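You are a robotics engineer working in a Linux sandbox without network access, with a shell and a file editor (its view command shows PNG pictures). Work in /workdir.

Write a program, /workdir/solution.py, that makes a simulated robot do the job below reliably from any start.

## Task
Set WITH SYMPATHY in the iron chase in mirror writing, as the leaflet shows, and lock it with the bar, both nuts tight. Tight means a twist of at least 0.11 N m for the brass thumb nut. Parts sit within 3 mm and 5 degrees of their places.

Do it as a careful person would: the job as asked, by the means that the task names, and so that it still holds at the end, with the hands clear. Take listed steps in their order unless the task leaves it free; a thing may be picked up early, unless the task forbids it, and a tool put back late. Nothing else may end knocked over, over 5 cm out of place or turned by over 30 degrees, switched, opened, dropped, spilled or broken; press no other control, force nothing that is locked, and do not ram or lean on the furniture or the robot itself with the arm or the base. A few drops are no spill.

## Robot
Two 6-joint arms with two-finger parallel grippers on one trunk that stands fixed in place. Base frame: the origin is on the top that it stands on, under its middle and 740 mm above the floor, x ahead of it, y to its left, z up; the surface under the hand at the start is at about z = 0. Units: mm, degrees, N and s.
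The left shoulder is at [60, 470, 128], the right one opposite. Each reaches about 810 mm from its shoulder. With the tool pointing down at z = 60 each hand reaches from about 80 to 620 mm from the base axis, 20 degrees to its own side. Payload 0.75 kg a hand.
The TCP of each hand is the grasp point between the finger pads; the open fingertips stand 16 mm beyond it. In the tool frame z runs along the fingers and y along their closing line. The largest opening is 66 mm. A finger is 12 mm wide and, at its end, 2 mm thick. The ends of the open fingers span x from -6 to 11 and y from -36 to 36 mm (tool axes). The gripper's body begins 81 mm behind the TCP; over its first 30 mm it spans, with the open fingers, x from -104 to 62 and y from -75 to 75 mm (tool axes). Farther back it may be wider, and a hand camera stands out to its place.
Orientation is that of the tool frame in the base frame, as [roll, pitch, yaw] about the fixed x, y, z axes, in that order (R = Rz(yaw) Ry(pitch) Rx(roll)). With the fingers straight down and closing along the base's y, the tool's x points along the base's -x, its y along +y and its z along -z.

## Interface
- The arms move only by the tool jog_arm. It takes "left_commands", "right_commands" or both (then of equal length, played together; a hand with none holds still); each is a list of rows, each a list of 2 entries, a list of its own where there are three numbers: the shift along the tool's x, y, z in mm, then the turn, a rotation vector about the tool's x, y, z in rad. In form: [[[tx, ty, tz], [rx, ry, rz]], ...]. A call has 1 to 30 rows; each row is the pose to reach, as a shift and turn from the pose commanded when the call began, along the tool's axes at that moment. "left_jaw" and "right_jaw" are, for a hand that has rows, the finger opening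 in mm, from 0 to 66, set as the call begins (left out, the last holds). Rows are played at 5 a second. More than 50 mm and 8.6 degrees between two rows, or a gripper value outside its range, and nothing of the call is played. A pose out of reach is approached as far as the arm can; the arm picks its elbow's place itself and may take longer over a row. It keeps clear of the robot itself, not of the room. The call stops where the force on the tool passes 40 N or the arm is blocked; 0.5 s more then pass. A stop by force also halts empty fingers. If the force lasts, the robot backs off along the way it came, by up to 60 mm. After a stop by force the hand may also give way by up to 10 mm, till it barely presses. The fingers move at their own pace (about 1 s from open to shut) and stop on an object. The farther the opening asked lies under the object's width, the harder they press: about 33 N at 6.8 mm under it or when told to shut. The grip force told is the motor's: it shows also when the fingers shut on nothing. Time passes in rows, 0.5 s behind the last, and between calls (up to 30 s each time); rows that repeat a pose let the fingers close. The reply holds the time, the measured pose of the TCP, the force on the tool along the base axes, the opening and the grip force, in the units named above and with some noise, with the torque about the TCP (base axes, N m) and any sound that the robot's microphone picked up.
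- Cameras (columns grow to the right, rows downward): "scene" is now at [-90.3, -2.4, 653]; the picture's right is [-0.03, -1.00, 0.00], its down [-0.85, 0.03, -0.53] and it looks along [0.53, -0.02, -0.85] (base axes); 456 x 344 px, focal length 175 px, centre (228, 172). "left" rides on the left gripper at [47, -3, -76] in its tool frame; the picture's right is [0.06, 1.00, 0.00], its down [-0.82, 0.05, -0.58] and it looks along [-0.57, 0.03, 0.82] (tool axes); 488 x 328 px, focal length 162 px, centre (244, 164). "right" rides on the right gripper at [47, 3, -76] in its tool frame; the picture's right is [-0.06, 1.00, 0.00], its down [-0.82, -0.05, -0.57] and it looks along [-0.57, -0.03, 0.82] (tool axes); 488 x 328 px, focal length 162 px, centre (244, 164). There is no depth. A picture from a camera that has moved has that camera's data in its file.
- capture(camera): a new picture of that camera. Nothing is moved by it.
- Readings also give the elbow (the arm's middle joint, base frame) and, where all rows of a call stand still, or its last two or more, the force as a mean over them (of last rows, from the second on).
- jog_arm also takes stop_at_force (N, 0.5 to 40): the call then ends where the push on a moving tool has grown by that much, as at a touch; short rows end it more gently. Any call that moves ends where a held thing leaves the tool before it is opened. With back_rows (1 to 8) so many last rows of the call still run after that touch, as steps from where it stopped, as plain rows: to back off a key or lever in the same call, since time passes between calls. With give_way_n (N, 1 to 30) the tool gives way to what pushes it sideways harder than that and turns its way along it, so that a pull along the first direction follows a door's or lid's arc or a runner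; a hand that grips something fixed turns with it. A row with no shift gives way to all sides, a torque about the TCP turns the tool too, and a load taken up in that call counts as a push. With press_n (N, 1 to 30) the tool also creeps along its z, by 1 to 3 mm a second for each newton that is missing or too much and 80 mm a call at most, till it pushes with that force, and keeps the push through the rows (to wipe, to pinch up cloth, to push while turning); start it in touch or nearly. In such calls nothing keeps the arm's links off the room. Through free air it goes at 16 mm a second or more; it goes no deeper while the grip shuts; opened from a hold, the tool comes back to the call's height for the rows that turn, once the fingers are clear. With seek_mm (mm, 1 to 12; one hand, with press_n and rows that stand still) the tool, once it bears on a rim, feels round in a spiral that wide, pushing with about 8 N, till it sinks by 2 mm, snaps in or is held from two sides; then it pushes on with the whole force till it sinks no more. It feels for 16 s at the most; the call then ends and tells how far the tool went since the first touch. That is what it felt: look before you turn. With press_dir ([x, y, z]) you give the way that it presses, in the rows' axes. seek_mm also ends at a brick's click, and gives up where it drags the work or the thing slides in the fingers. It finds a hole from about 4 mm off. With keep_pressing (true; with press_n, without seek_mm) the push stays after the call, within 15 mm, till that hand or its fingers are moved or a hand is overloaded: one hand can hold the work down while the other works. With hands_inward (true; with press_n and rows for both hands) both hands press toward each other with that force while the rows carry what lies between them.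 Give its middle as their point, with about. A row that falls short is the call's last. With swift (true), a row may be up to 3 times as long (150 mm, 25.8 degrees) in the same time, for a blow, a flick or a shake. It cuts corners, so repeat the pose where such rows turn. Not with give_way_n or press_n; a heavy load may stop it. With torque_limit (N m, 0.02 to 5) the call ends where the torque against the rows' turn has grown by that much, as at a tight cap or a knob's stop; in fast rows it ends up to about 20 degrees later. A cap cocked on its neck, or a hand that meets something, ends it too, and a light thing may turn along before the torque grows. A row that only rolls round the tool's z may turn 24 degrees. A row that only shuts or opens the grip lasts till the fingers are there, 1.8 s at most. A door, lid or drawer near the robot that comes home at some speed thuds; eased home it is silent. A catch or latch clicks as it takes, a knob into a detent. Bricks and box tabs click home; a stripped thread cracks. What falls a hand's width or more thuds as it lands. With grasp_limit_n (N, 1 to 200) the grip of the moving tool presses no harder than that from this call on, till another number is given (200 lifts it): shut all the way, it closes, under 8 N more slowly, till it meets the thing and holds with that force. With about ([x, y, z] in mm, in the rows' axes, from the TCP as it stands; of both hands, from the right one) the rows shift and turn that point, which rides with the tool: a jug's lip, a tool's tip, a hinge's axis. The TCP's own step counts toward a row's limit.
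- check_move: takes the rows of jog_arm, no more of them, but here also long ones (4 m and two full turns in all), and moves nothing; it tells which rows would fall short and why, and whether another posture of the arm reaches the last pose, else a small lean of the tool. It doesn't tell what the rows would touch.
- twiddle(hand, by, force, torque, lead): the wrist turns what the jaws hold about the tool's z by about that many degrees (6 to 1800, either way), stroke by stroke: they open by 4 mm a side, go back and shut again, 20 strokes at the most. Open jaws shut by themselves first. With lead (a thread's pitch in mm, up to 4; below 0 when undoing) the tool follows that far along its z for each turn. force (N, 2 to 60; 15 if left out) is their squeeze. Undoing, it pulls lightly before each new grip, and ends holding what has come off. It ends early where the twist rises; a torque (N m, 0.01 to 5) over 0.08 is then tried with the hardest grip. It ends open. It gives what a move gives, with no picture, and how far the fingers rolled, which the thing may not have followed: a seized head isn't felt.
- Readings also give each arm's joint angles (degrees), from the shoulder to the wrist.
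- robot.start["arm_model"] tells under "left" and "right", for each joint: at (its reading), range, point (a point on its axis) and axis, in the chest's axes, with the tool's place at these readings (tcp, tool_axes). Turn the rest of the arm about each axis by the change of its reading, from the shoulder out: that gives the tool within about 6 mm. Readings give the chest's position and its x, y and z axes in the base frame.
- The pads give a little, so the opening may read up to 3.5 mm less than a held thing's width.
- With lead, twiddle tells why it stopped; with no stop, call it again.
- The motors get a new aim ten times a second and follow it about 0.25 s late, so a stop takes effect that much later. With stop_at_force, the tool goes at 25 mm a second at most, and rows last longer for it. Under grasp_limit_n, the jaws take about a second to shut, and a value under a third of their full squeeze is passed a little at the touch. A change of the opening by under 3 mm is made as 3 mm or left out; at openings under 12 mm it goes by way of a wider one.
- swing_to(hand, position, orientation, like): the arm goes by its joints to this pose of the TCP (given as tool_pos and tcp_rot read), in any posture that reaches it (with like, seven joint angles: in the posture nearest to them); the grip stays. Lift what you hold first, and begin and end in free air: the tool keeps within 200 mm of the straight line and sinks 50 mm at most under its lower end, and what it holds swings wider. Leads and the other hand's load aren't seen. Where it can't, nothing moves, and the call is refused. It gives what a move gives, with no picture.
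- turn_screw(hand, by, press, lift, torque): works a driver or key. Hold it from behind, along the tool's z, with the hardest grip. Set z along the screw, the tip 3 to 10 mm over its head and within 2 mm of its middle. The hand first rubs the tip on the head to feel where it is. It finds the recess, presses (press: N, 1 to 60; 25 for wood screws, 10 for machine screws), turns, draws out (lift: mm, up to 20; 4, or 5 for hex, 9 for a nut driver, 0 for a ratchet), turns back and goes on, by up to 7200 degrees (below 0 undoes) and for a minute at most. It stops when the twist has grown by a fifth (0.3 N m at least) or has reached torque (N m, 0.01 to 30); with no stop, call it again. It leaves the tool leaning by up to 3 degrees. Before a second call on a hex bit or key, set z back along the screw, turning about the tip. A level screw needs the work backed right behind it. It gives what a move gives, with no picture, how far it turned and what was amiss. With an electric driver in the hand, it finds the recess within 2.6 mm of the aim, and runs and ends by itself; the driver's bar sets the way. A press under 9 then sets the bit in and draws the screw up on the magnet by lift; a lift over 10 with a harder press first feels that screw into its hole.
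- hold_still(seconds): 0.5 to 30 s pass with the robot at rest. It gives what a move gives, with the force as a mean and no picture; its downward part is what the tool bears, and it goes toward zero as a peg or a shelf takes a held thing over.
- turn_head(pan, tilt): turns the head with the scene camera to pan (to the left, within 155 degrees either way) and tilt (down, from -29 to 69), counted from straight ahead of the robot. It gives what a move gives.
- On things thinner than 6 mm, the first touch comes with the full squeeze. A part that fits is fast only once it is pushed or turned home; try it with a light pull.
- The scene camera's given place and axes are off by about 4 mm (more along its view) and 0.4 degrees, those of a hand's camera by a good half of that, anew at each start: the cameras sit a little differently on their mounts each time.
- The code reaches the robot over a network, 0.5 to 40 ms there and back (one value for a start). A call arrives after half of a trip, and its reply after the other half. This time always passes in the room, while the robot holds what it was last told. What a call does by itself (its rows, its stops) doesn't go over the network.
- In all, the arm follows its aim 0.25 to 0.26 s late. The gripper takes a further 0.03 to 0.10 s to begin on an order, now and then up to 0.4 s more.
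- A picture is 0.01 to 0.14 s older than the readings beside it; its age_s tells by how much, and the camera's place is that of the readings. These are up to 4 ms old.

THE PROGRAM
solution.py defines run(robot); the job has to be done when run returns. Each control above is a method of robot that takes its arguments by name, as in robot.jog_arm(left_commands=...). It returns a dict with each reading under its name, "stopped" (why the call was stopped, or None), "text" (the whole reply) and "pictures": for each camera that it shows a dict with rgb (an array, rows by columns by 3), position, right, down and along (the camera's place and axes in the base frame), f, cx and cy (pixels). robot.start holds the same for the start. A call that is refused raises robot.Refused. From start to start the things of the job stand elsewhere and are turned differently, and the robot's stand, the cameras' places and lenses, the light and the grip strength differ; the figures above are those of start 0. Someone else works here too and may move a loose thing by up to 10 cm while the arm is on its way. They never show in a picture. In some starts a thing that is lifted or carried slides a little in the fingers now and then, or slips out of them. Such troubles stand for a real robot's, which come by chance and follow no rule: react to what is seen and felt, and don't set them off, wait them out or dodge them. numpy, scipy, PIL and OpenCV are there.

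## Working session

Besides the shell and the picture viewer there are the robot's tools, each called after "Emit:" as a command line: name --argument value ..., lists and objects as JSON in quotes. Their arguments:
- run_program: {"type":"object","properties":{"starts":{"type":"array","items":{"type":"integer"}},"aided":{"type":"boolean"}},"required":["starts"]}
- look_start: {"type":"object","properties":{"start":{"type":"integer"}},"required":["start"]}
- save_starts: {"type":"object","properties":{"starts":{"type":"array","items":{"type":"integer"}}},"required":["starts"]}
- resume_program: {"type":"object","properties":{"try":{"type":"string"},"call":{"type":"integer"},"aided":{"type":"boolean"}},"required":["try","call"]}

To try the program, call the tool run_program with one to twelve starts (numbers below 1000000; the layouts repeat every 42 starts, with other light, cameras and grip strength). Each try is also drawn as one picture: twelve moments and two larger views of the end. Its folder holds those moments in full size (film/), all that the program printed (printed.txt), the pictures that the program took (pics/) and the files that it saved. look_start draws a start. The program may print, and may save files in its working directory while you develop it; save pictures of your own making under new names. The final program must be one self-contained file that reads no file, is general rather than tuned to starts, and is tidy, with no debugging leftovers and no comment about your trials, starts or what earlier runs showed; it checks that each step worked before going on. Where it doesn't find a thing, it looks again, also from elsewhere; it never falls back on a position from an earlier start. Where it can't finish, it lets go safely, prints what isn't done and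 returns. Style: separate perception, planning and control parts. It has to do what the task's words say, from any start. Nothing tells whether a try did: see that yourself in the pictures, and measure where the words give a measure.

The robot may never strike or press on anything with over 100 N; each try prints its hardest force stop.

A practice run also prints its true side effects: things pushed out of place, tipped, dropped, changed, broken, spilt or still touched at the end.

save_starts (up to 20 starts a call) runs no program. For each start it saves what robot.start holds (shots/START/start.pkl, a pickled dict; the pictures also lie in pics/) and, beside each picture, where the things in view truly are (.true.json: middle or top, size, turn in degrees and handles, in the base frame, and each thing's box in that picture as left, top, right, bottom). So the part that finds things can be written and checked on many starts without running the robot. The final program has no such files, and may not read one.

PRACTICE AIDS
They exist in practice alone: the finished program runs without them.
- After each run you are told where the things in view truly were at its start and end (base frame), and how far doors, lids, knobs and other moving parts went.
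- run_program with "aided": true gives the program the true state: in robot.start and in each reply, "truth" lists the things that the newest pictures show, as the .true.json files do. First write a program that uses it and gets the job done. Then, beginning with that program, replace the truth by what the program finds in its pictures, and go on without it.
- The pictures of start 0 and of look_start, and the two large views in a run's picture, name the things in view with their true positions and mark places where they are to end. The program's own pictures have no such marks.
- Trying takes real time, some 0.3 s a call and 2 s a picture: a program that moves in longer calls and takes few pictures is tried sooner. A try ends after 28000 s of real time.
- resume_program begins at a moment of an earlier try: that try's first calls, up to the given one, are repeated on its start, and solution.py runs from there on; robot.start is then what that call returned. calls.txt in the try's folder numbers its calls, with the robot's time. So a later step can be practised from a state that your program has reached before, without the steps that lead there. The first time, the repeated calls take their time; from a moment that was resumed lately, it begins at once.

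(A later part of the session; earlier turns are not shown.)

```bash
cd /workdir
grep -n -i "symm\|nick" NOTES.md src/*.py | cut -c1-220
```

```text
src/20_shapes.py:16:# The mirrored glyphs as x, y pairs, clockwise, holes counter-clockwise; of a symmetric one the right half.
src/20_shapes.py:258:def symmetries(shape):
src/40_parts.py:390:            np.linalg.norm(difference(found.frame @ turned, part.frame)[3:]) < 0.5 for turned in symmetries(part.shape))
src/60_plan.py:40:        return [Grasp(yaw @ NUT_HOLD, 2 * NUT_HALF[0], 0) for yaw in symmetries(NUT)]
src/80_job.py:240:        steps = [difference(frame @ turned, SLOTS[index].frame) for turned in symmetries(part.shape)]
src/80_job.py:599:            goals = [self.bench.chase.frame @ slot.frame @ turned for turned in symmetries(slot.shape)]
```

```bash
cd /workdir; sed -n 1,135p src/20_shapes.py
```

```text
MAT_HALF = np.array([139.0, 399.0])
MAT_TOP = 11.0
GRID_PITCH = 20.0

HIDDEN, MAT, PLAIN, STEEL, WOOD, BRASS = range(6)
ANY_TINT, REDDER, YELLOWER, DARKER = np.array([[0, 0, 0], [1, -1, 0], [0.5, 0.5, -1], [-0.3, -0.3, -0.3]])

# Sizes are those of the outlines in a picture; the rounded edges make the wood a little larger than that.
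BLOCK_DEPTH, BLOCK_HEIGHT, GLYPH_HEIGHT, ROUNDING = 29.8, 23.0, 2.4, 0.25
BLOCK_WIDTHS = {'butterfly': 44.4, 'W': 28.9, 'I': 11.7, 'T': 18.9, 'H': 21.9,
                'S': 17.9, 'Y': 20.85, 'M': 27.0, 'P': 19.5, 'A': 22.85}
ROWS = (['butterfly', *'WITH', 'butterfly'], [*'SYMPATHY'])

# The mirrored glyphs as x, y pairs, clockwise, holes counter-clockwise; of a symmetric one the right half.
GLYPHS = {
    'butterfly': ['1.8 5.1 7.5 8.5 12.7 9.9 17.4 10.1 19.7 8.4 18.7 5.7 13.7 1.7 10.4 -2.7 9 -6.9 3 -9.4'],
    'W': ['2.1 12.2 5.7 -3.5 8.9 12.2 12.6 12.2 7.8 -12.2 3.5 -12.2 0.1 4'],
    'I': ['2.7 12.3 2.7 -12.3'],
    'T': ['8 12.5 8 8.4 2 8.4 2 -12.3'],
    'H': ['4.9 2.6 4.9 12.3 9.4 12.3 9.4 -12.3 4.9 -12.3 4.9 -1.8'],
    'Y': ['0.1 2.6 4.4 12.3 8.8 12.3 2 -2.2 2 -12.3'],
    'M': ['0.1 -5 5.6 12.2 11.7 12.2 11.7 -12.1 7.7 -12.1 7.7 5 1.7 -12.1'],
    'A': ['2.3 12.3 9.9 -12.3 5.6 -12.3 3.9 -6.4', '2.6 -2.1 0.1 6.5'],
    'S': ['-0.5 12.2 3.6 11.4 5.8 8.8 6.4 4.5 4.9 0.7 -2.2 -2.9 -3.6 -5.4 -2.4 -8 0.2 -8.6 2.2 -7.9 3.3 -5.5 7.1 -5.5 '
          '5.4 -10.3 1.3 -12.4 -4 -11.7 -6.7 -8.9 -7.6 -5 -6.1 -0.6 1.3 3.2 2.8 5.5 1.9 7.9 -1.5 8.4 -3.2 5.9 -6.8 5.9 '
          '-4.9 10.7'],
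    'P': ['7.9 12.3 7.9 -12.3 3.8 -12.3 3.8 -3.2 -1.5 -3.2 -4.8 -2.3 -7.1 0.5 -7.9 4.6 -7.1 8.7 -4.8 11.5 -1.5 12.3',
          '3.8 8.2 -1.3 8.2 -3.2 6.8 -3.7 4.6 -3.2 2.3 -1.3 0.9 3.8 0.9'],
}

# The chase's x axis points to its closed wall; heights count from its middle.
CHASE_HALF = np.array([65.2, 99.1, 9.3])
CHASE_BACK, CHASE_SIDE, CHASE_FLOOR = 52.6, 86.4, -3.0
STUD_X, STUD_Y, STUD_TOP, THREAD = -47.5, 55.0, 20.7, 5.7
STRIP_HALF = np.array([6.75, 85.25, 6.4])
BAR_HALF = np.array([11.0, 85.5, 7.5])
NUT_HALF = np.array([12.8, 12.8, 10.5])


def rectangle(x, y):
    return np.array([[x, y], [x, -y], [-x, -y], [-x, y]])


def circle(radius, sides, centre=(0, 0)):
    angles = np.arange(sides) * 2 * np.pi / sides
    return np.c_[np.sin(angles), np.cos(angles)] * radius / np.cos(np.pi / sides) ** 0.5 + centre


def edge(start, end, first, second, outward, tint, least=0.02):
    """Samples of an edge that shows where both normals face the eye, with more of the tint on its inner side."""
    length = np.linalg.norm(end - start)
    count = int(np.ceil(length / (2.5 + length / 40))) if length > 1 else 0
    places = (np.arange(count)[:, None] + 0.5) / max(count, 1)
    places = 0.5 + (places - 0.5) * max(1 - 1.5 / (length + 1e-9), 0)
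    rest = np.r_[(end - start) / max(count, 1), first, second, outward, tint, least]
    return np.c_[start + (end - start) * places, np.tile(rest, (count, 1))]


def sides_of(polygon):
    corners = np.c_[polygon, np.zeros(len(polygon))]
    ends = np.roll(corners, -1, axis=0)
    normals = unit(np.cross(UP, ends - corners))
    return zip(corners, ends, normals, np.roll(normals, 1, axis=0))


def prism(polygon, low, high, tint, crease=ANY_TINT):
    """The outline and the creases of an upright prism."""
    edges = []
    for start, end, side, before in sides_of(polygon):
        meetings = [(start + high * UP, end + high * UP, UP, side), (start + low * UP, end + low * UP, -UP, side),
                    (start + low * UP, start + high * UP, before, side)]
        for a, b, first, second in meetings:
            edges += [edge(a, b, first, -second, second, tint, 0), edge(a, b, -first, second, first, tint, 0)]
            if first @ second < 0.5:
                edges.append(edge(a, b, first, second, second, crease, 0.15))
    return edges


def relief(polygon, low, high, tint, up=UP):
    """The outline of a figure that stands out of a face, or lies in it."""
    return [edge(start + height * UP, end + height * UP, up, sign * side, side, tint, 0)
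            for start, end, side, _ in sides_of(polygon) for height, sign in ((low, 1), (high, -1))]


class Shape:
    """A part's size, colour class, tone within that class (0 is dark), edges and solid boxes (centre and half size)."""

    def __init__(self, name, half, colour, tone, edges, boxes=None):
        self.name, self.half, self.colour, self.tone = name, np.array(half, float), colour, tone
        self.boxes = np.array([(np.zeros(3), half)] if boxes is None else boxes, float)
        self.corners = lattice(*[(-1, 1)] * 3) * self.half
        self.edges = np.vstack(edges)


def block_shape(name):
    half = np.array([BLOCK_WIDTHS[name], BLOCK_DEPTH, BLOCK_HEIGHT]) / 2
    shoulder = half[2] - GLYPH_HEIGHT
    outlines = [np.array(text.split(), float).reshape(-1, 2) for text in GLYPHS[name]]
    outlines = [np.vstack([line, line[::-1] * (-1, 1)]) if line[:, 0].min() > 0 else line for line in outlines]
    edges = prism(rectangle(*half[:2]), -half[2], shoulder, YELLOWER)
    edges += [part for line in outlines for part in relief(line, shoulder, half[2], -YELLOWER)]
    shape = Shape(name, half, WOOD, 0.95, edges, [(-GLYPH_HEIGHT / 2 * UP, half - GLYPH_HEIGHT / 2 * UP)])
    canvas = np.zeros((32 * 8, 48 * 8), np.float32)
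    cv2.fillPoly(canvas, [np.round((line + (24, 16)) * 8 - 0.5).astype(np.int32) for line in outlines], 1)
    shape.ink = cv2.resize(cv2.GaussianBlur(canvas, (0, 0), 10), (48, 32), interpolation=cv2.INTER_AREA).T.ravel()
    return shape


def chase_shape():
    x, y, z = CHASE_HALF
    rim = np.array([[x, y], [x, -y], [-x, -y], [-x, -CHASE_SIDE], [CHASE_BACK, -CHASE_SIDE],
                    [CHASE_BACK, CHASE_SIDE], [-x, CHASE_SIDE], [-x, y]])
    edges = []
    for index, (start, end, side, _) in enumerate(sides_of(rim)):
        outer = index not in (3, 4, 5)
        edges += [edge(start + z * UP, end + z * UP, UP, -side, side, REDDER if outer else ANY_TINT),
                  edge(start + z * UP, end + z * UP, UP, side, side, ANY_TINT, 0.15)]
        foot = -z * UP if outer else CHASE_FLOOR * UP
        edges.append(edge(start + foot, end + foot, UP, side, side, ANY_TINT, 0.15))
    lip = np.array([[-x, -CHASE_SIDE, CHASE_FLOOR], [-x, CHASE_SIDE, CHASE_FLOOR]])
    edges.append(edge(*lip, UP, UP, np.array([-1, 0, 0]), ANY_TINT))
    wall = (y - CHASE_SIDE) / 2
    boxes = [((0, 0, (CHASE_FLOOR - z) / 2), (x, y, (CHASE_FLOOR + z) / 2)), ((x - wall, 0, 0), (wall, y, z))]
    for sign in (-1, 1):
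        boxes += [((0, sign * (y - wall), 0), (x, wall, z)), ((STUD_X, sign * STUD_Y, STUD_TOP - 12), (3, 3, 12))]
    return Shape('chase', CHASE_HALF, STEEL, 0, edges, boxes)


def bar_shape():
    edges = prism(rectangle(*BAR_HALF[:2]), -BAR_HALF[2], BAR_HALF[2], ANY_TINT)
    for sign, face in itertools.product((-1, 1), (-1, 1)):
        edges += relief(circle(3.3, 10, (0, sign * STUD_Y)), face * BAR_HALF[2], face * BAR_HALF[2], DARKER, face * UP)
    return Shape('bar', BAR_HALF, STEEL, 1, edges)
```

```bash
cd /workdir; cat src/60_plan.py
```

```text
SAFE_HEIGHT = 60.0
PUSH_OPENING, NUT_OPENING = 56, 35
NEVER = np.inf
STANCES = [np.eye(3)] + [turned(angle) for turned in (ry, rx) for angle in (np.pi / 2, -np.pi / 2)] + [rx(np.pi)]
NUT_HOLD = pose(ry(np.pi), (3.3, 0, NUT_HALF[2] - 15 + TIP[2]))
Pick = collections.namedtuple('Pick', 'cost arm grasp opening')
Move = collections.namedtuple('Move', 'cost part pick target rest')


class Grasp(collections.namedtuple('Grasp', 'hold width cost roll', defaults=[0.0])):
    """The tool's pose on a part. Fingers that come in rolled aside turn the part to themselves as they shut."""

    @property
    def entry(self):
        return self.hold @ pose(rx(self.roll), TIP) @ shift(*-TIP) if self.roll else self.hold


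def grasp_at(tip, closing, approach, width, cost):
    return Grasp(pose(np.c_[np.cross(closing, approach), closing, approach], tip) @ shift(*-TIP), width, cost)


def shallow_grasps(shape, axis, top, depth, pitches):
    """Grasps from above whose fingertips reach just so deep, as the chase's walls allow no more."""
    return [grasp_at((top - depth + 5 * abs(np.sin(pitch))) * UP, sign * np.eye(3)[axis],
                     turn(pitch * np.eye(3)[axis]) @ -UP, 2 * shape.half[axis], (pitch / (25 * DEG)) ** 2)
            for pitch in np.array(pitches) * DEG for sign in (-1, 1)]


def slid(grasps, distances):
    return [Grasp(shift(y=distance) @ grasp.hold, grasp.width, grasp.cost + abs(distance) / 20)
            for distance in distances for grasp in grasps]


@functools.lru_cache
def setting_grasps(shape):
    """The grasps in which a part can be put in its place."""
    if shape is NUT:
        return [Grasp(yaw @ NUT_HOLD, 2 * NUT_HALF[0], 0) for yaw in symmetries(NUT)]
    if shape is BAR:
        return shallow_grasps(shape, 0, shape.half[2], 9, (0, -12, 12, -24, 24))
    if shape is STRIP:
        return slid(shallow_grasps(shape, 0, shape.half[2], 6, (0, -12, 12, -24, 24)), (0, -22, 22))
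    return shallow_grasps(shape, 1, shape.half[2] - GLYPH_HEIGHT, 6.3, (0, -10, 10, -20, 20, -30, 30))


@functools.lru_cache
def carrying_grasps(shape):
    """Grasps through a part's middle from all round it."""
    if shape is NUT:
        closings, tip = [(rz(yaw)[:, 0], 2 * NUT_HALF[0], 0) for yaw in np.arange(0, 180, 30) * DEG], 3 * UP
    else:
        axes = (0, 2) if shape in (STRIP, BAR) else (0, 1, 2)
        closings, tip = [(np.eye(3)[axis], 2 * shape.half[axis], axis == 2) for axis in axes], -UP
    grasps = [grasp_at(tip, sign * closing, turn(angle * closing) @ (np.eye(3)[0] if closing[2] else -UP), width, cost)
              for closing, width, cost in closings for sign in (-1, 1) for angle in np.arange(0, 360, 10) * DEG]
    if shape is STRIP:
        return slid([grasp._replace(hold=grasp.hold @ shift(z=-2)) for grasp in grasps], (0, -35, 35, -70, 70))
    return grasps


@functools.lru_cache
def awkward_grasps(shape):
    """Grasps for a part that is hemmed in: nearer to its outside, off its middle or with the hand leaning away."""
    grasps = []
    for hold, width, cost, _ in carrying_grasps(shape):
        spare = max((shape.half / (np.abs(hold[:3, 2]) + 1e-6)).min() - 6, 0)
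        for back in (0, 1):
            for aside, roll in ((0, 0), (-4, 0), (4, 0), (0, -10), (0, 10), (0, -18), (0, 18)):
                extra = 2 * back + abs(roll + aside) / 5
                grasps.append(Grasp(hold @ shift(aside, 0, -back * spare), width, cost + extra, roll * DEG))
    return grasps


def release_room(shape):
    """How much wider than a part the fingers open to let go of it."""
    return 5 if shape in (STRIP, BAR) else 11


def backed_off(tools, height=SAFE_HEIGHT + 18):
    """The poses from which the tool comes in along its fingers, and from which its camera sees the goal."""
    tips = tools[..., 2, 3] + tools[..., 2, :3] @ TIP
    result = np.array(tools)
    result[..., :3, 3] -= tools[..., :3, 2] * 48
    result[..., 2, 3] += np.maximum(height - tips + 48 * tools[..., 2, 2], 0)
    return result


class Planner:
    """Chooses grasps, resting places, ways and viewpoints that the arms reach and that touch nothing."""

    def __init__(self, bench, arms, base):
        self.bench, self.arms, self.base = bench, arms, base
        self.failures = []
        self.fixtures = [MAT_SOLID, (base @ shift(z=300), np.array([50, 50, 300]))]
        self.fixtures += [(shift(47, y, MAT_TOP + 4), np.array([3.5, 3.5, 4])) for y in (-152, 152)]
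        for arm in arms:
            foot = base @ shift(*arm.chain.shoulder[:2])
            self.fixtures += [(foot @ pose(rz(yaw * DEG)), np.array([101, 42, 16])) for yaw in (0, 45, 90, 135)]
            self.fixtures += [(foot @ pose(rz(yaw * DEG)), np.array([58, 45, 160])) for yaw in (0, 60, 120)]

    def obstacles(self, *but):
        return self.fixtures + [solid for part in self.bench.parts if part not in but for solid in part.solids()]

    def is_clear(self, tool, opening, part):
        """Whether a hand at this pose touches nothing but the part."""
        return clearance(tool, hand_points(round(opening)), self.obstacles(part)) > 0

    def strain(self, arm, tools):
        """What it costs an arm to work at these poses; infinite where it can't."""
        joints, above = arm.solve(tools), arm.solve(backed_off(tools))
        slack = np.minimum(arm.chain.slack(joints), arm.chain.slack(above))
        tilt = np.arccos(np.clip(-tools[..., 2, 2], -1, 1))
        wrist = tools[..., :2, 3] - 130 * tools[..., :2, 2]
        crowding = sum(np.exp((160 - np.linalg.norm(wrist - column[:2, 3], axis=-1)) / 30)
                       for column in (self.base, arm.calibration.shoulder))
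        cost = 3 * np.exp(-np.maximum(slack, 0) / (7 * DEG)) + (tilt / (30 * DEG)) ** 2 + np.minimum(crowding, 5)
        cost = cost + (np.maximum(65 * DEG - np.nan_to_num(joints[..., 2]), 0) / (25 * DEG)) ** 2
        cost = cost + np.exp((np.maximum(folding(joints), folding(above)) - 155 * DEG) / (2 * DEG))
        for failed_arm, failed in self.failures:
            if failed_arm is arm:
                apart = np.linalg.norm((tools - failed)[..., :3, :] * (40, 40, 40, 1), axis=(-2, -1))
                cost = cost + 3 * np.exp(-(apart / 25) ** 2)
        return np.where((slack > 2 * DEG) & (tilt < 52 * DEG), cost, NEVER)

    def _arc(self, arm, start, end, points):
        """Postures from one to another, lifted where the hand or its load would sink on the way."""
        turns = np.abs(end - start) / DEG
        postures = np.linspace(start, end, 2 + int(turns[:5].max() / 6 + turns[5] / 20))
        tools = np.array([arm.tool_at(joints) for joints in postures])
        lowest = (tools[:, 2, :3] @ points[:, :3].T).min(1) + tools[:, 2, 3]
        floor = np.clip(max(lowest[0], lowest[-1]), SAFE_HEIGHT, SAFE_HEIGHT + 15)
        tools[1:-1, 2, 3] += np.maximum(floor - lowest[1:-1], 0)
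        return list(arm.solve(tools[1:]))

    def route(self, arm, start, goal, load=None, carried=None, before=(), after=(), room=4.0):
        """A free way from a posture to a tool pose, or None; the robot is asked about the whole trip."""
        points = hand_points(66) if load is None else np.vstack([hand_points(50), load])
        solids, end = self.obstacles(carried), arm.solve(goal)
        ends = [arm.tool_at(start), goal]
        raised = [shift(z=max(150 - tool[2, 3], 0)) @ tool for tool in ends]
        central = [shift(x=np.clip(-10 - tool[0, 3], -110, 130)) @ tool for tool in raised]
        for vias in ([], raised, central, central[:1], central[1:]):
            stops = [start] + [arm.solve(tool) for tool in vias] + [end]
            if arm.chain.slack(np.array(stops[1:])).min() <= 0:
                continue
            path = [joints for a, b in zip(stops, stops[1:]) for joints in self._arc(arm, a, b, points)]
            if (arm.chain.slack(np.array(path)).min() > -4 * DEG
                    and all(clearance(arm.tool_at(joints), points, solids) > room for joints in path[:-1])
                    and arm.permits([*before, *path, *after])):
                return path
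        return None

    def _pick(self, part, arm, grasp, cost):
        """The pick with the widest opening that leaves the fingers room, or None."""
        tool, solids = part.frame @ grasp.entry, self.obstacles(part)
        shut = clearance(tool, hand_points(round(grasp.width)), solids)
        for spare in (14, 9, 6) if shut > 1 else ():
            room = min(shut, clearance(tool, hand_points(round(grasp.width + spare)), solids))
            if room > (1 if spare == 6 else min(shut - 0.5, 2.5)):
                return Pick(cost + 3 * np.exp(-room / 1.5) + (14 - spare) / 10, arm, grasp, round(grasp.width + spare))
        return None

    def _picks(self, part, grasps, extra=None):
        tools, picks = part.frame @ np.array([grasp.entry for grasp in grasps]), []
        for arm in self.arms:
            costs = self.strain(arm, tools) + [grasp.cost for grasp in grasps] + (extra[arm] if extra else 0)
            picks += [self._pick(part, arm, grasps[index], costs[index]) for index in np.nonzero(costs < NEVER)[0]]
        return sorted(filter(None, picks), key=lambda pick: pick.cost)

    def _workable(self, move):
        arm, hold = move.pick.arm, move.pick.grasp.hold
        take, leave = move.part.frame @ move.pick.grasp.entry, move.target @ hold
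        above, load = arm.solve(backed_off(take)), load_points(move.part.shape, inverse(hold))
        there = self.route(arm, arm.joints, backed_off(take), after=[arm.solve(take)])
        return there is not None and self.route(arm, above, shift(z=55) @ leave, load, move.part, there,
                                                [arm.solve(leave)]) is not None

    def _setting_costs(self, shape, goals):
        """For each arm and setting grasp, the cheapest of the goals and its cost."""
        grasps = setting_grasps(shape)
        tools = np.array(goals)[:, None] @ np.array([grasp.hold for grasp in grasps])
        free = np.array([[clearance(tool, hand_points(40), self.fixtures) > 2 for tool in row] for row in tools])
        costs = {arm: np.where(free, self.strain(arm, tools), NEVER) for arm in self.arms}
        return grasps, {arm: costs[arm].min(0) for arm in costs}, {arm: costs[arm].argmin(0) for arm in costs}

    def direct(self, part, goals):
        """A move that takes a part straight to one of its goals, or None."""
        grasps, costs, best = self._setting_costs(part.shape, goals)
        for pick in self._picks(part, grasps, costs)[:8]:
            index = next(index for index, grasp in enumerate(grasps) if grasp is pick.grasp)
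            move = Move(pick.cost, part, pick, goals[best[pick.arm][index]], None)
            if self._workable(move):
                return move
        return None

    def _free_spots(self, part):
        """Places on the mat with room round them, and a cost for how crowded each is."""
        spots = lattice(np.arange(-115.0, 116, 23), np.arange(-375.0, 376, 25), [MAT_TOP + 6])
        room = (MAT_HALF + 25 - np.abs(spots[:, :2])).min(1)
        for frame, half in self.obstacles(part)[1:]:
            room = np.minimum(room, np.linalg.norm(np.maximum(np.abs(apply(inverse(frame), spots)) - half, 0), axis=1))
        return spots[room > 26] * (1, 1, 0), 4 * np.exp((26 - room[room > 26]) / 14)

    @staticmethod
    def _releases(shape, pick, stance):
        """The ways to hold a part on or nearly on a face so that it settles there, each with a cost."""
        closing, approach = pick.grasp.hold[:3, 1:3].T
        if abs(stance[2] @ closing) < 0.1:
            footing = 7 if shape is NUT else np.abs(np.cross(stance[2], closing)) @ shape.half
            steadiness = max(np.arctan2(footing, np.abs(stance[2]) @ shape.half) / DEG - 15, 0) * (footing < 30)
            tilts = [tilt * closing for tilt in (0, -10, 10, -20, 20) if abs(tilt) <= steadiness]
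        else:
            tilts = [np.array([0, tilt, 0]) for tilt in {BAR: (-45, 45), STRIP: (-40, 40)}.get(shape, ())]
        for tilt in tilts:
            rotation = stance @ turn(tilt * DEG)
            foot = -np.sign(rotation[2].round(3)) * shape.half
            release = pose(rotation, stance @ foot * (1, 1, 0) - rotation @ foot)
            if shape is NUT and stance[2, 2] > 0.9:
                release[2, 3] -= 5.8 * np.sin(lean(release))
            if rotation[2] @ approach < -np.cos((51 if shape is STRIP else 46) * DEG):
                yield tilt @ tilt / 14 ** 2, release

    def _restings(self, part, picks, goals=None):
        """Moves that lay a part down elsewhere, the best first: upright, and where it can then be set."""
        spots, crowding = self._free_spots(part)
        yaws = np.arange(0, 360, 30) * DEG
        places = np.array([pose(rz(yaw), spot + MAT_TOP * UP) for spot in spots for yaw in yaws])
        ways = np.linalg.norm(places[:, :3, 3] - part.centre, axis=1)
        worth = np.repeat(crowding, len(yaws)) + ways / 400 + 2 * (ways < 30)
        if goals:
            grasps, costs, _ = self._setting_costs(part.shape, goals)
            tools = places[:, None] @ shift(z=part.shape.half[2]) @ np.array([grasp.hold for grasp in grasps])
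            onward = [self.strain(arm, tools) + costs[arm] + [grasp.cost for grasp in grasps] for arm in self.arms]
            worth += np.minimum(np.min(onward, (0, 2)), 15)
            worth += np.linalg.norm(places[:, :3, 3] - goals[0][:3, 3], axis=1) / 400
        solids, load = self.obstacles(part), load_points(part.shape, np.eye(4))

        def has_room(move):
            hand = hand_points(round(move.pick.grasp.width + release_room(part.shape) - 1))
            return (clearance(move.target @ move.pick.grasp.hold, hand, solids) > 1.5
                    and clearance(shift(z=3) @ move.target, load, solids[1:]) > 8)

        for stance in STANCES[:1] if part.shape in (STRIP, BAR) else STANCES:
            moves, rest = [], pose(stance, np.abs(stance[2]) @ part.shape.half * UP)
            for pick in picks:
                for cost, release in self._releases(part.shape, pick, stance):
                    total = pick.cost + cost + worth + self.strain(pick.arm, places @ release @ pick.grasp.hold)
                    moves += [Move(total[index], part, pick, places[index] @ release, places[index] @ rest)
                              for index in np.argsort(total)[:12 + 400 // len(picks)] if total[index] < NEVER]
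            yield from itertools.islice(filter(has_room, sorted(moves, key=lambda move: move.cost)[:600]), 12)

    def relay(self, part, goals=None):
        """A move that takes a part to a better place on the mat, or None."""
        for grasps in (carrying_grasps, awkward_grasps):
            picks = self._picks(part, grasps(part.shape))[:120]
            move = next(filter(self._workable, self._restings(part, picks, goals)), None) if picks else None
            if move:
                return move
        return None

    def unload(self, arm):
        """A move that lays down what a hand holds, or None."""
        hold, load = inverse(arm.held), load_points(arm.load.shape, arm.held)
        moves = self._restings(arm.load, [Pick(0, arm, Grasp(hold, arm.opening + 1, 0), 0)])
        return next((move for move in moves
                     if self.route(arm, arm.joints, shift(z=55) @ move.target @ hold, load, arm.load)), None)

    def make_room(self, part):
        """A move that takes away a loose neighbour of a part that can't be gripped."""
        points, lift = load_points(part.shape, np.eye(4)), shift(z=50)
        gaps = {other: clearance(lift @ part.frame, points, [(lift @ frame, half) for frame, half in other.solids()])
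                for other in self.bench.loose if other is not part}
        near = sorted((other for other in gaps if gaps[other] < 20), key=gaps.get)
        return next(filter(None, map(self.relay, near[:3])), None)

    def next_move(self, parts, goals):
        """The next move toward having one of the parts at a goal: straight there, by the mat, or a neighbour away."""
        for plan in (lambda part: self.direct(part, goals), lambda part: self.relay(part, goals), self.make_room):
            moves = list(filter(None, map(plan, parts)))
            if moves:
                return min(moves, key=lambda move: move.cost)
        return None

    def push(self, slot):
        """The arm and the tool pose at which open fingers just touch a strip that lies in its place."""
        tools, tips = [], hand_points(PUSH_OPENING)[:, :3]
        for tilt in np.array([-10, 0, 10, 20]) * DEG:
            tool = pose(tool_down(0, tilt), (0, 0, 6 - STRIP_HALF[2])) @ shift(*-TIP)
            low = apply(tool, tips)[apply(tool, tips)[:, 2] < STRIP_HALF[2] + 1]
            behind = shift(-low[:, 0].max() - STRIP_HALF[0] - ROUNDING)
            tools.append(self.bench.chase.frame @ slot.frame @ behind @ tool)
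        return self.easiest(tools)

    def easiest(self, tools):
        """The arm and the one of these tool poses that suit each other best."""
        choices = [(cost + arm.parked + np.abs(arm.solve(tool) - arm.joints)[5] / 3, arm, tool)
                   for arm in self.arms for cost, tool in zip(self.strain(arm, np.array(tools)), tools) if cost < NEVER]
        return min(choices, key=lambda choice: choice[0])[1:] if choices else None

    def viewpoints(self, points, normals, count, heights, tilts, pitch, seen=(), arms=None):
        """Picks arms and tool poses whose pictures together show these bits of surface best."""
        reach = 1.3 * max(heights)
        axes = [np.arange(low - reach, high + reach, pitch) for low, high in zip(points.min(0)[:2], points.max(0)[:2])]
        places = lattice(*axes, heights)
        places = places[(places[:, 0] > -300) & (places[:, 0] < 140)]
        rotations = [tool_down(yaw, tilt) for yaw in np.arange(0, 360, 30) * DEG for tilt in np.array(tilts) * DEG]
        tools = np.tile(np.array([pose(rotation) for rotation in rotations]), (len(places), 1, 1))
        tools[:, :3, 3] = np.repeat(places, len(rotations), axis=0)
        arms = arms or self.arms
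        strains = np.array([self.strain(arm, tools) + 0.5 * arm.parked for arm in arms])
        usable = np.nonzero(strains.min(0) < 6)[0]
        usable = RANDOM.permutation(usable)[:int(1.2e6 / len(points))]
        tools, strain, takers = tools[usable], strains.min(0)[usable], strains.argmin(0)[usable]

        def shown(cameras):
            sight = np.float32(points)[None] - np.float32(cameras[:, None, :3, 3])
            distance = np.linalg.norm(sight, axis=-1)
            x, y, z = np.moveaxis(sight @ np.float32(cameras[:, :3, :3]), -1, 0)
            past_fingers = (y < -0.3 * z) | (np.abs(x) < 0.22 * z + 0.25 * np.maximum(y, 0))
            free = (np.abs(x) < 1.3 * z) & (np.abs(y) < 0.9 * z) & past_fingers
            facing = np.maximum(-(sight * np.float32(normals)).sum(-1) / distance, 0)
            return free * (facing * 150 / np.maximum(distance, 130)) ** 2

        showing = shown(tools @ np.array([arm.calibration.mount for arm in arms])[takers])
        need = np.exp(-1.5 * shown(np.array([view.frame for view in seen])).sum(0)) if seen else np.ones(len(points))
        showing, chosen, solids = 1 - np.exp(-1.5 * showing), [], self.obstacles()
        for _ in range(count):
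            merit = showing @ np.float32(need) * np.exp(-strain / 12)
            for index in np.argsort(-merit)[:40]:
                arm, strain[index] = arms[takers[index]], NEVER
                if clearance(tools[index], hand_points(66), solids) > 12 and self.route(arm, arm.joints, tools[index]):
                    chosen.append((arm, tools[index]))
                    need = need * (1 - showing[index])
                    break
        return chosen
```

```bash
cd /workdir; sed -n 1,345p src/80_job.py | grep -v '#dev$'
```

```text
class Scout:
    """Moves the hands about and keeps the bench's parts up to date from their pictures."""

    NEAR = np.array([[-225.0, -480.0], [205.0, 480.0]])
    WIDE = np.array([[-325.0, -560.0], [295.0, 560.0]])

    def __init__(self, robot):
        base = inverse(self._find_mat(robot))
        self.robot, self.bench = robot, Bench()
        self.arms = [Arm(robot, name, base) for name in ('left', 'right')]
        self.planner = Planner(self.bench, self.arms, base)

    @staticmethod
    def _find_mat(robot):
        mat = find_mat(robot.start['pictures']['scene'])
        for pan, tilt in itertools.product((0, 25, -25), (58, 45)):
            if mat is None:
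                robot.turn_head(pan=pan, tilt=tilt)
                mat = find_mat(robot.capture(camera='scene')['pictures']['scene'])
        if mat is None:
            raise Trouble('the mat was not found')
        return mat

    def _go(self, arm, goal, **options):
        arm.resume_aim()
        if np.linalg.norm(goal[:3, 3] - arm.tool()[:3, 3]) > 150:
            arm.anchor = np.eye(4)
        load = load_points(arm.load.shape, arm.held) if arm.load else None
        path = (self.planner.route(arm, arm.joints, goal, load, arm.load)
                or self.planner.route(arm, arm.joints, goal, load, arm.load, room=0.1))
        if path is None:
            raise Trouble(f'no free way for the {arm.name} arm')
        arm.parked = False
        arm.follow(path, 50 if arm.load else 70, rest=1, **options)

    def park(self, arm):
        if not arm.parked:
            self._go(arm, arm.calibration.tool(PARKED))
            arm.parked = True

    def travel(self, arm, goal, jaw=None):
        """Takes a hand to a pose through free air, with the other arm out of the way."""
        for other in self.arms:
            if other is not arm:
                self.park(other)
        self._go(arm, goal, **({} if jaw is None else {arm.name + '_jaw': jaw}))

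    def back_off(self, arm):
        """Draws a hand out of the parts: an empty one along its fingers, a loaded one straight up."""
        arm.resume_aim()
        tool = arm.tool()
        if arm.load:
            rise = SAFE_HEIGHT - 12 - apply(tool @ arm.held, arm.load.shape.corners)[:, 2].min()
            if rise > 0:
                arm.reach(shift(z=min(rise, 15)) @ tool, 8, free=False)
                path = [joints for joints in arm.line(shift(z=rise) @ tool) if arm.chain.slack(joints) > 0]
                arm.follow(path + [arm.solve(backed_off(tool))], 20, free=False)
        elif apply(tool, TIP)[2] < SAFE_HEIGHT:
            arm.reach(tool @ shift(z=-12), 7)
            arm.reach(backed_off(tool), rest=1)

    def observe(self, stations):
        """The views from these arms and tool poses."""
        views = []
        for arm in sorted(self.arms, key=lambda arm: arm.parked):
            goals = [tool for taker, tool in stations if taker is arm]
            while goals:
                goals.sort(key=lambda tool: -np.abs((arm.solve(tool) - arm.joints) * (3, 3, 3, 1, 1, 0.8)).max())
                try:
                    self.travel(arm, goals.pop(), 66)
                    views.append(arm.look())
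                except Trouble:
                    self.back_off(arm)
        return views

    def calibrate(self):
        """Lets each arm learn its errors from the mat, starting at a corner, where no grid line can be mistaken."""
        views = []
        for arm, side in zip(self.arms, (1, -1)):
            for x, y, yaw, tilt in ((-20, 310, 45, 0), (30, 400, -60, -12), (-60, 330, -20, 12), (60, 270, 80, 0)):
                choices = [pose(tool_down(side * (yaw + more) * DEG, tilt * DEG), (x, side * y, 135))
                           for more in (0, -30, 30, -60)]
                views += self.observe([(arm, tool) for tool in choices if self.planner.strain(arm, tool) < NEVER][:1])
        return views

    def survey(self, low, high, views=()):
        """Looks over the table between two corners, forgets the loose parts that are gone and adds new ones.

        A strip in the chase is kept, as the type may hide it."""
        low, high = np.maximum(low, self.WIDE[0]), np.minimum(high, self.WIDE[1])
        points = lattice(*[np.linspace(a, b, int((b - a) / 35) + 2) for a, b in zip(low, high)], [20.0])
        count = 3 + int(np.prod(high - low) / 26000)
        stations = self.planner.viewpoints(points, UP, count, (120,), (-15, 0, 15, 30), 25 + count * 1.5, views)
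        views = list(views) + self.observe(stations)
        if len(views) > count:
            views = [arm.calibration.locate(view.picture, view.opening, False)
                     for arm in self.arms for view in views if view.calibration is arm.calibration]
        for view in views_of(views, self.bench.chase.corners, 2) if self.bench.of(CHASE) else ():
            if np.linalg.norm(view.frame[:3, 3] - self.bench.chase.centre) < 240:
                self.check_chase(view)
        for part in self.bench.loose:
            hidden = part.shape is STRIP and any(within(part, chase) for chase in self.bench.of(CHASE))
            if (part.centre[:2] > low).all() and (part.centre[:2] < high).all() and not hidden:
                chosen = views_of(views, part.corners, 7)
                if not chosen or self.bench.fit(part, chosen).match < 0.5:
                    self.bench.parts.remove(part)
        self.bench.discover(views, low, high)
        for part in [part for part in self.bench.parts if not part.sure and not part.studies]:
            self.study(part)

    def take_stock(self):
        """Finds the leaflet, calibrates the arms and finds the parts; it looks again while the chase is missing."""
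        for arm in self.arms:
            arm.swing(PARKED)
            self.park(arm)
        self.bench.leaflet = find_leaflet(self.robot.capture(camera='scene')['pictures']['scene'], self.planner.base)
        self.planner.fixtures.append(self.bench.leaflet)
        views = self.calibrate()
        for _ in range(3):
            self.survey(*self.NEAR, views)
            if self.bench.of(CHASE):
                return
            views = []
        raise Trouble('the chase was not found')

    def study(self, part):
        """Looks at a part from several sides and reads it anew; drops it from the bench if nothing is there."""
        faces = np.vstack([np.eye(3), -np.eye(3)])
        normals = faces @ part.frame[:3, :3].T
        shown = normals[:, 2] > -0.5
        points = apply(part.frame, faces * part.shape.half)
        stations = self.planner.viewpoints(points[shown], normals[shown], 3, (80, 110), (-15, 0, 15, 30, 45), 25,
                                           part.views)
        views = part.views[-5:] + self.observe(stations)
        self.bench.parts.remove(part)
        found = [self.bench.refit(part.guess(), views)]
        if part.shape.name in BLOCKS:
            found = [self.bench.best_block(views, found[0].frame, part.shape.half),
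                     self.bench.find_block(views, part.centre)]
        else:
            yaw = np.arctan2(-part.frame[0, 1], part.frame[1, 1])
            found.append(self.bench.find_other(part.shape, views, part.centre, yaw))
        best = max(filter(None, found), key=lambda other: other.gain, default=None)
        if best and best.match > 0.42 and self.bench.has_room(best):
            best.studies = part.studies + 1
            self.bench.parts.append(best)

    def search(self, shape, place):
        """Looks for a missing part in ever wider circles."""
        count = len(self.bench.parts)
        for radius in (45, 135, 1000):
            radius += shape.half.max() - 15
            self.survey(place[:2] - radius, place[:2] + radius)
            if len(self.bench.parts) > count:
                return

    def lose(self, part, place):
        self.bench.parts.remove(part)
        self.search(part.shape, place)

    def confirm(self, part, view, read):
        """Checks in a close view that a part is still where it was, and that a block is the one it was taken for."""
        moved = self.bench.track(part, view)
        if moved is None:
            self.lose(part, part.centre)
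        if moved is None or moved > 4:
            raise Trouble(f'the {part.shape.name} was not where it had been seen')
        if read and not self.bench.read_again(part):
            raise Trouble(f'the {part.shape.name} had been misread')
        if read and not part.sure and part.studies < 2:
            self.study(part)
            raise Trouble(f'the {part.shape.name} could not be read')

    def find_again(self, part, view, expected):
        """Measures a part that has just been put down or pushed; from more sides if one view leaves a doubt."""
        part.frame = expected
        self.bench.refit(part, [view])
        leaning = part.shape.name in BLOCKS and lean(part.frame) > 6 * DEG
        if part.match < 0.55 or not part.flat and (leaning or not within(part, self.bench.chase)):
            count = len(self.bench.parts)
            self.study(part)
            if len(self.bench.parts) < count:
                self.search(part.shape, expected[:3, 3])
        elif part.shape.name in BLOCKS and not part.sure:
            self.bench.read_again(part)

    def check_chase(self, view):
        """Measures the chase in a view; False if it isn't where it was."""
        chase, solids = self.bench.chase, self.bench.around(self.bench.chase)
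        fits = [fit_edges(chase.guess(), [view], solids, reaches, (give, give, 1e-3, 1e-5, 1e-5, give / 120))
                for give, reaches in ((0.15, (2, 1.5)), (2, (4, 2.5, 1.5)), (5, (12, 7, 4, 2.5, 1.5)))]
        best = fits[np.argmax([found.gain - doubt for found, doubt in zip(fits, (0, 5, 10))])]
        if best.match > 0.4:
            self.bench.move(chase, best.frame)
        return best.match > 0.4

    def view_chase(self, seen):
        """Adds views of the inside of the chase to those seen; it is searched for if they don't show it."""
        for _ in range(3):
            points = apply(self.bench.chase.frame, lattice((-45, -10, 15, 45), (-75, -25, 25, 75), [15]))
            views = self.observe(self.planner.viewpoints(points, UP, 3, (90, 120), (-15, 0, 15, 30), 30, seen))
            if sum(map(self.check_chase, views)) > len(views) / 2:
                return seen + views
            self.find_chase()
        raise Trouble('the chase was not found again')

    def find_chase(self):
        """Finds the chase after it has been moved, with what is set in it."""
        old = self.bench.chase
        filling = [part for part in self.bench.parts if part.set]
        self.bench.parts = [part for part in self.bench.parts if part not in filling + [old]]
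        self.survey(old.centre[:2] - 220, old.centre[:2] + 220)
        new = (self.bench.of(CHASE) or [old])[0]
        self.bench.parts = [part for part in self.bench.parts if not within(part, new)] + filling + [old]
        self.bench.move(old, new.frame)


class Setter:
    """Picks the parts and sets them in the chase."""

    def __init__(self, scout):
        self.scout, self.bench, self.planner = scout, scout.bench, scout.planner
        self.filled, self.started, self.in_doubt, self.rolls = [None] * len(SLOTS), {}, False, 0

    def offset(self, part, index):
        """A part's shift and turn from its place, in the chase's axes."""
        frame = inverse(self.bench.chase.frame) @ part.frame
        steps = [difference(frame @ turned, SLOTS[index].frame) for turned in symmetries(part.shape)]
        return min(steps, key=lambda step: abs(step[5])) * (1, 1, 1, 1, 1, part.shape is not NUT)

    def strays(self, part, index):
        """The least and the most that a part's corners are off their places, along the chase's axes."""
        step, corners = self.offset(part, index), part.shape.corners @ SLOTS[index].frame[:3, :3].T
        shifts = step[:3] + corners @ turn(step[3:]).T - corners
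        return shifts.min(0), shifts.max(0)

    def is_placed(self, part, index):
        """Whether a part lies so near its place that what follows will bring it home."""
        (low, high), (least, most) = self.strays(part, index), {
            NUT: ((-3, -3, -3), (3, 3, 9)), BAR: ((-2.5, -2.5, -4), (2.5, 2.5, 3)),
            STRIP: ((-40, -9, -5), (5, 9, 5))}.get(part.shape, ((-4, -3, -4), (3, 7, 2.5)))
        return (low > least).all() and (high < most).all()

    def is_packed(self, strip, index):
        return self.is_placed(strip, index) and self.strays(strip, index)[0][0] > -1.2

    def is_followed(self, index):
        """Whether the next slot's part already lies in its place, where it holds this slot's."""
        shape = SLOTS[index + 1].shape
        return any(part.shape is shape and self.is_placed(part, index + 1) for part in self.bench.loose)

    def mark_set(self, part, index):
        self.filled[index], part.set = part, True
        self.in_doubt |= index + 1 < len(SLOTS) and SLOTS[index + 1].shape is BAR

    def enclose(self, arm, goal):
        """Brings open fingers round a part."""
        arm.reach(goal @ shift(z=-22))
        arm.settle(goal @ shift(z=-22), 1.2, 3, 3)
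        arm.creep(goal)
        if (inverse(arm.tool()) @ goal)[2, 3] > 6 or arm.settle(goal, 0.9, 1, 5) > 2.5:
            raise Trouble('the fingers did not get round a part')

    def take(self, move):
        """Checks that the part is as expected, grips it and lifts it."""
        part, (_, arm, grasp, opening) = move.part, move.pick
        self.scout.travel(arm, backed_off(part.frame @ grasp.entry), opening)
        self.scout.confirm(part, arm.look(), move.rest is None and part.shape.name in BLOCKS)
        self.enclose(arm, part.frame @ grasp.entry)
        arm.set_jaw(0)
        if not -4.5 < arm.opening - grasp.width < 1.5 + 12 * abs(grasp.roll):
            arm.set_jaw(opening)
            raise Trouble(f'the grip on the {part.shape.name} failed')
        if part.shape is STRIP and (arm.opening < STRIP_NARROW) != (grasp.width < 13) and self.rolls < 8:
            self.rolls += 1
            part.frame = part.frame @ pose(ry(np.pi / 2))
            arm.set_jaw(opening)
            raise Trouble('the strip lies on another face than it seemed to')
        held = inverse(arm.tool()) @ part.frame
        held = nudged(held, np.r_[0, -held[1, 3], 0, np.cross(held[:3, :3] @ grasp.hold[:3, 1], (0, 1, 0))])
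        arm.load, arm.held, part.views = part, held, []
        self.scout.back_off(arm)

    def check_load(self, arm):
        """Measures in a new picture how the part sits in the fingers. Returns the view."""
        view, part = arm.look(), arm.load
        tool = arm.tool()
        tries = [fit_edges(part.guess(), [view], [], (4, 2.5, 1.5), (1, 0.3, 1.2, 0.01, 0.1, 0.015), tool[:3, :3])]
        for x, z, pitch in lattice((0, -4, 4), (0, 5), (0, -0.25, 0.25)) if tries[0].match < 0.62 else ():
            slip = np.array([x, 0, z, 0, pitch * (part.shape.half.max() < 30), 0])
            start = Part(part.shape, tool @ nudged(arm.held, slip))
            tries.append(fit_edges(start, [view], [], (7, 4, 2.5, 1.5), (3, 0.3, 3, 0.01, 0.2, 0.015), tool[:3, :3]))
        best = max(tries, key=lambda found: found.gain + 3 * (found is tries[0]))
        if best.match < 0.4:
            raise Trouble(f'the {part.shape.name} is not seen in the fingers')
        part.frame, arm.held = best.frame, inverse(tool) @ best.frame
        return view

    def let_go(self, arm, aside=()):
        part = arm.load
        part.frame, part.flat = arm.tool() @ arm.held, False
        arm.load = None
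        arm.set_jaw(arm.opening + release_room(part.shape))
        if len(aside):
            arm.reach(shift(*aside) @ arm.tool(), 4, free=False)
        self.scout.back_off(arm)

    def check_rest(self, arm, part, expected):
        view = arm.look()
        if within(part, self.bench.chase):
            self.scout.check_chase(view)
        self.scout.find_again(part, view, expected)

    def lay_down(self, arm, target, rest):
        """Lays the load on the mat. A long part that is to roll over is stood on its edge and pushed on by a finger."""
        part, rolls = arm.load, arm.load.shape in (STRIP, BAR) and lean(target) > 30 * DEG
        self.scout.travel(arm, shift(z=55) @ target @ inverse(arm.held))
        with contextlib.suppress(Trouble):
            self.check_load(arm)
        goal = shift(z=-4 if rolls else 1) @ target @ inverse(arm.held)
        if not self.planner.is_clear(shift(z=6) @ goal, arm.opening, part):
            raise Trouble(f'the {part.shape.name} has turned in the fingers')
        arm.reach(shift(z=14) @ goal)
        with contextlib.suppress(Trouble):
            arm.creep(goal)
```

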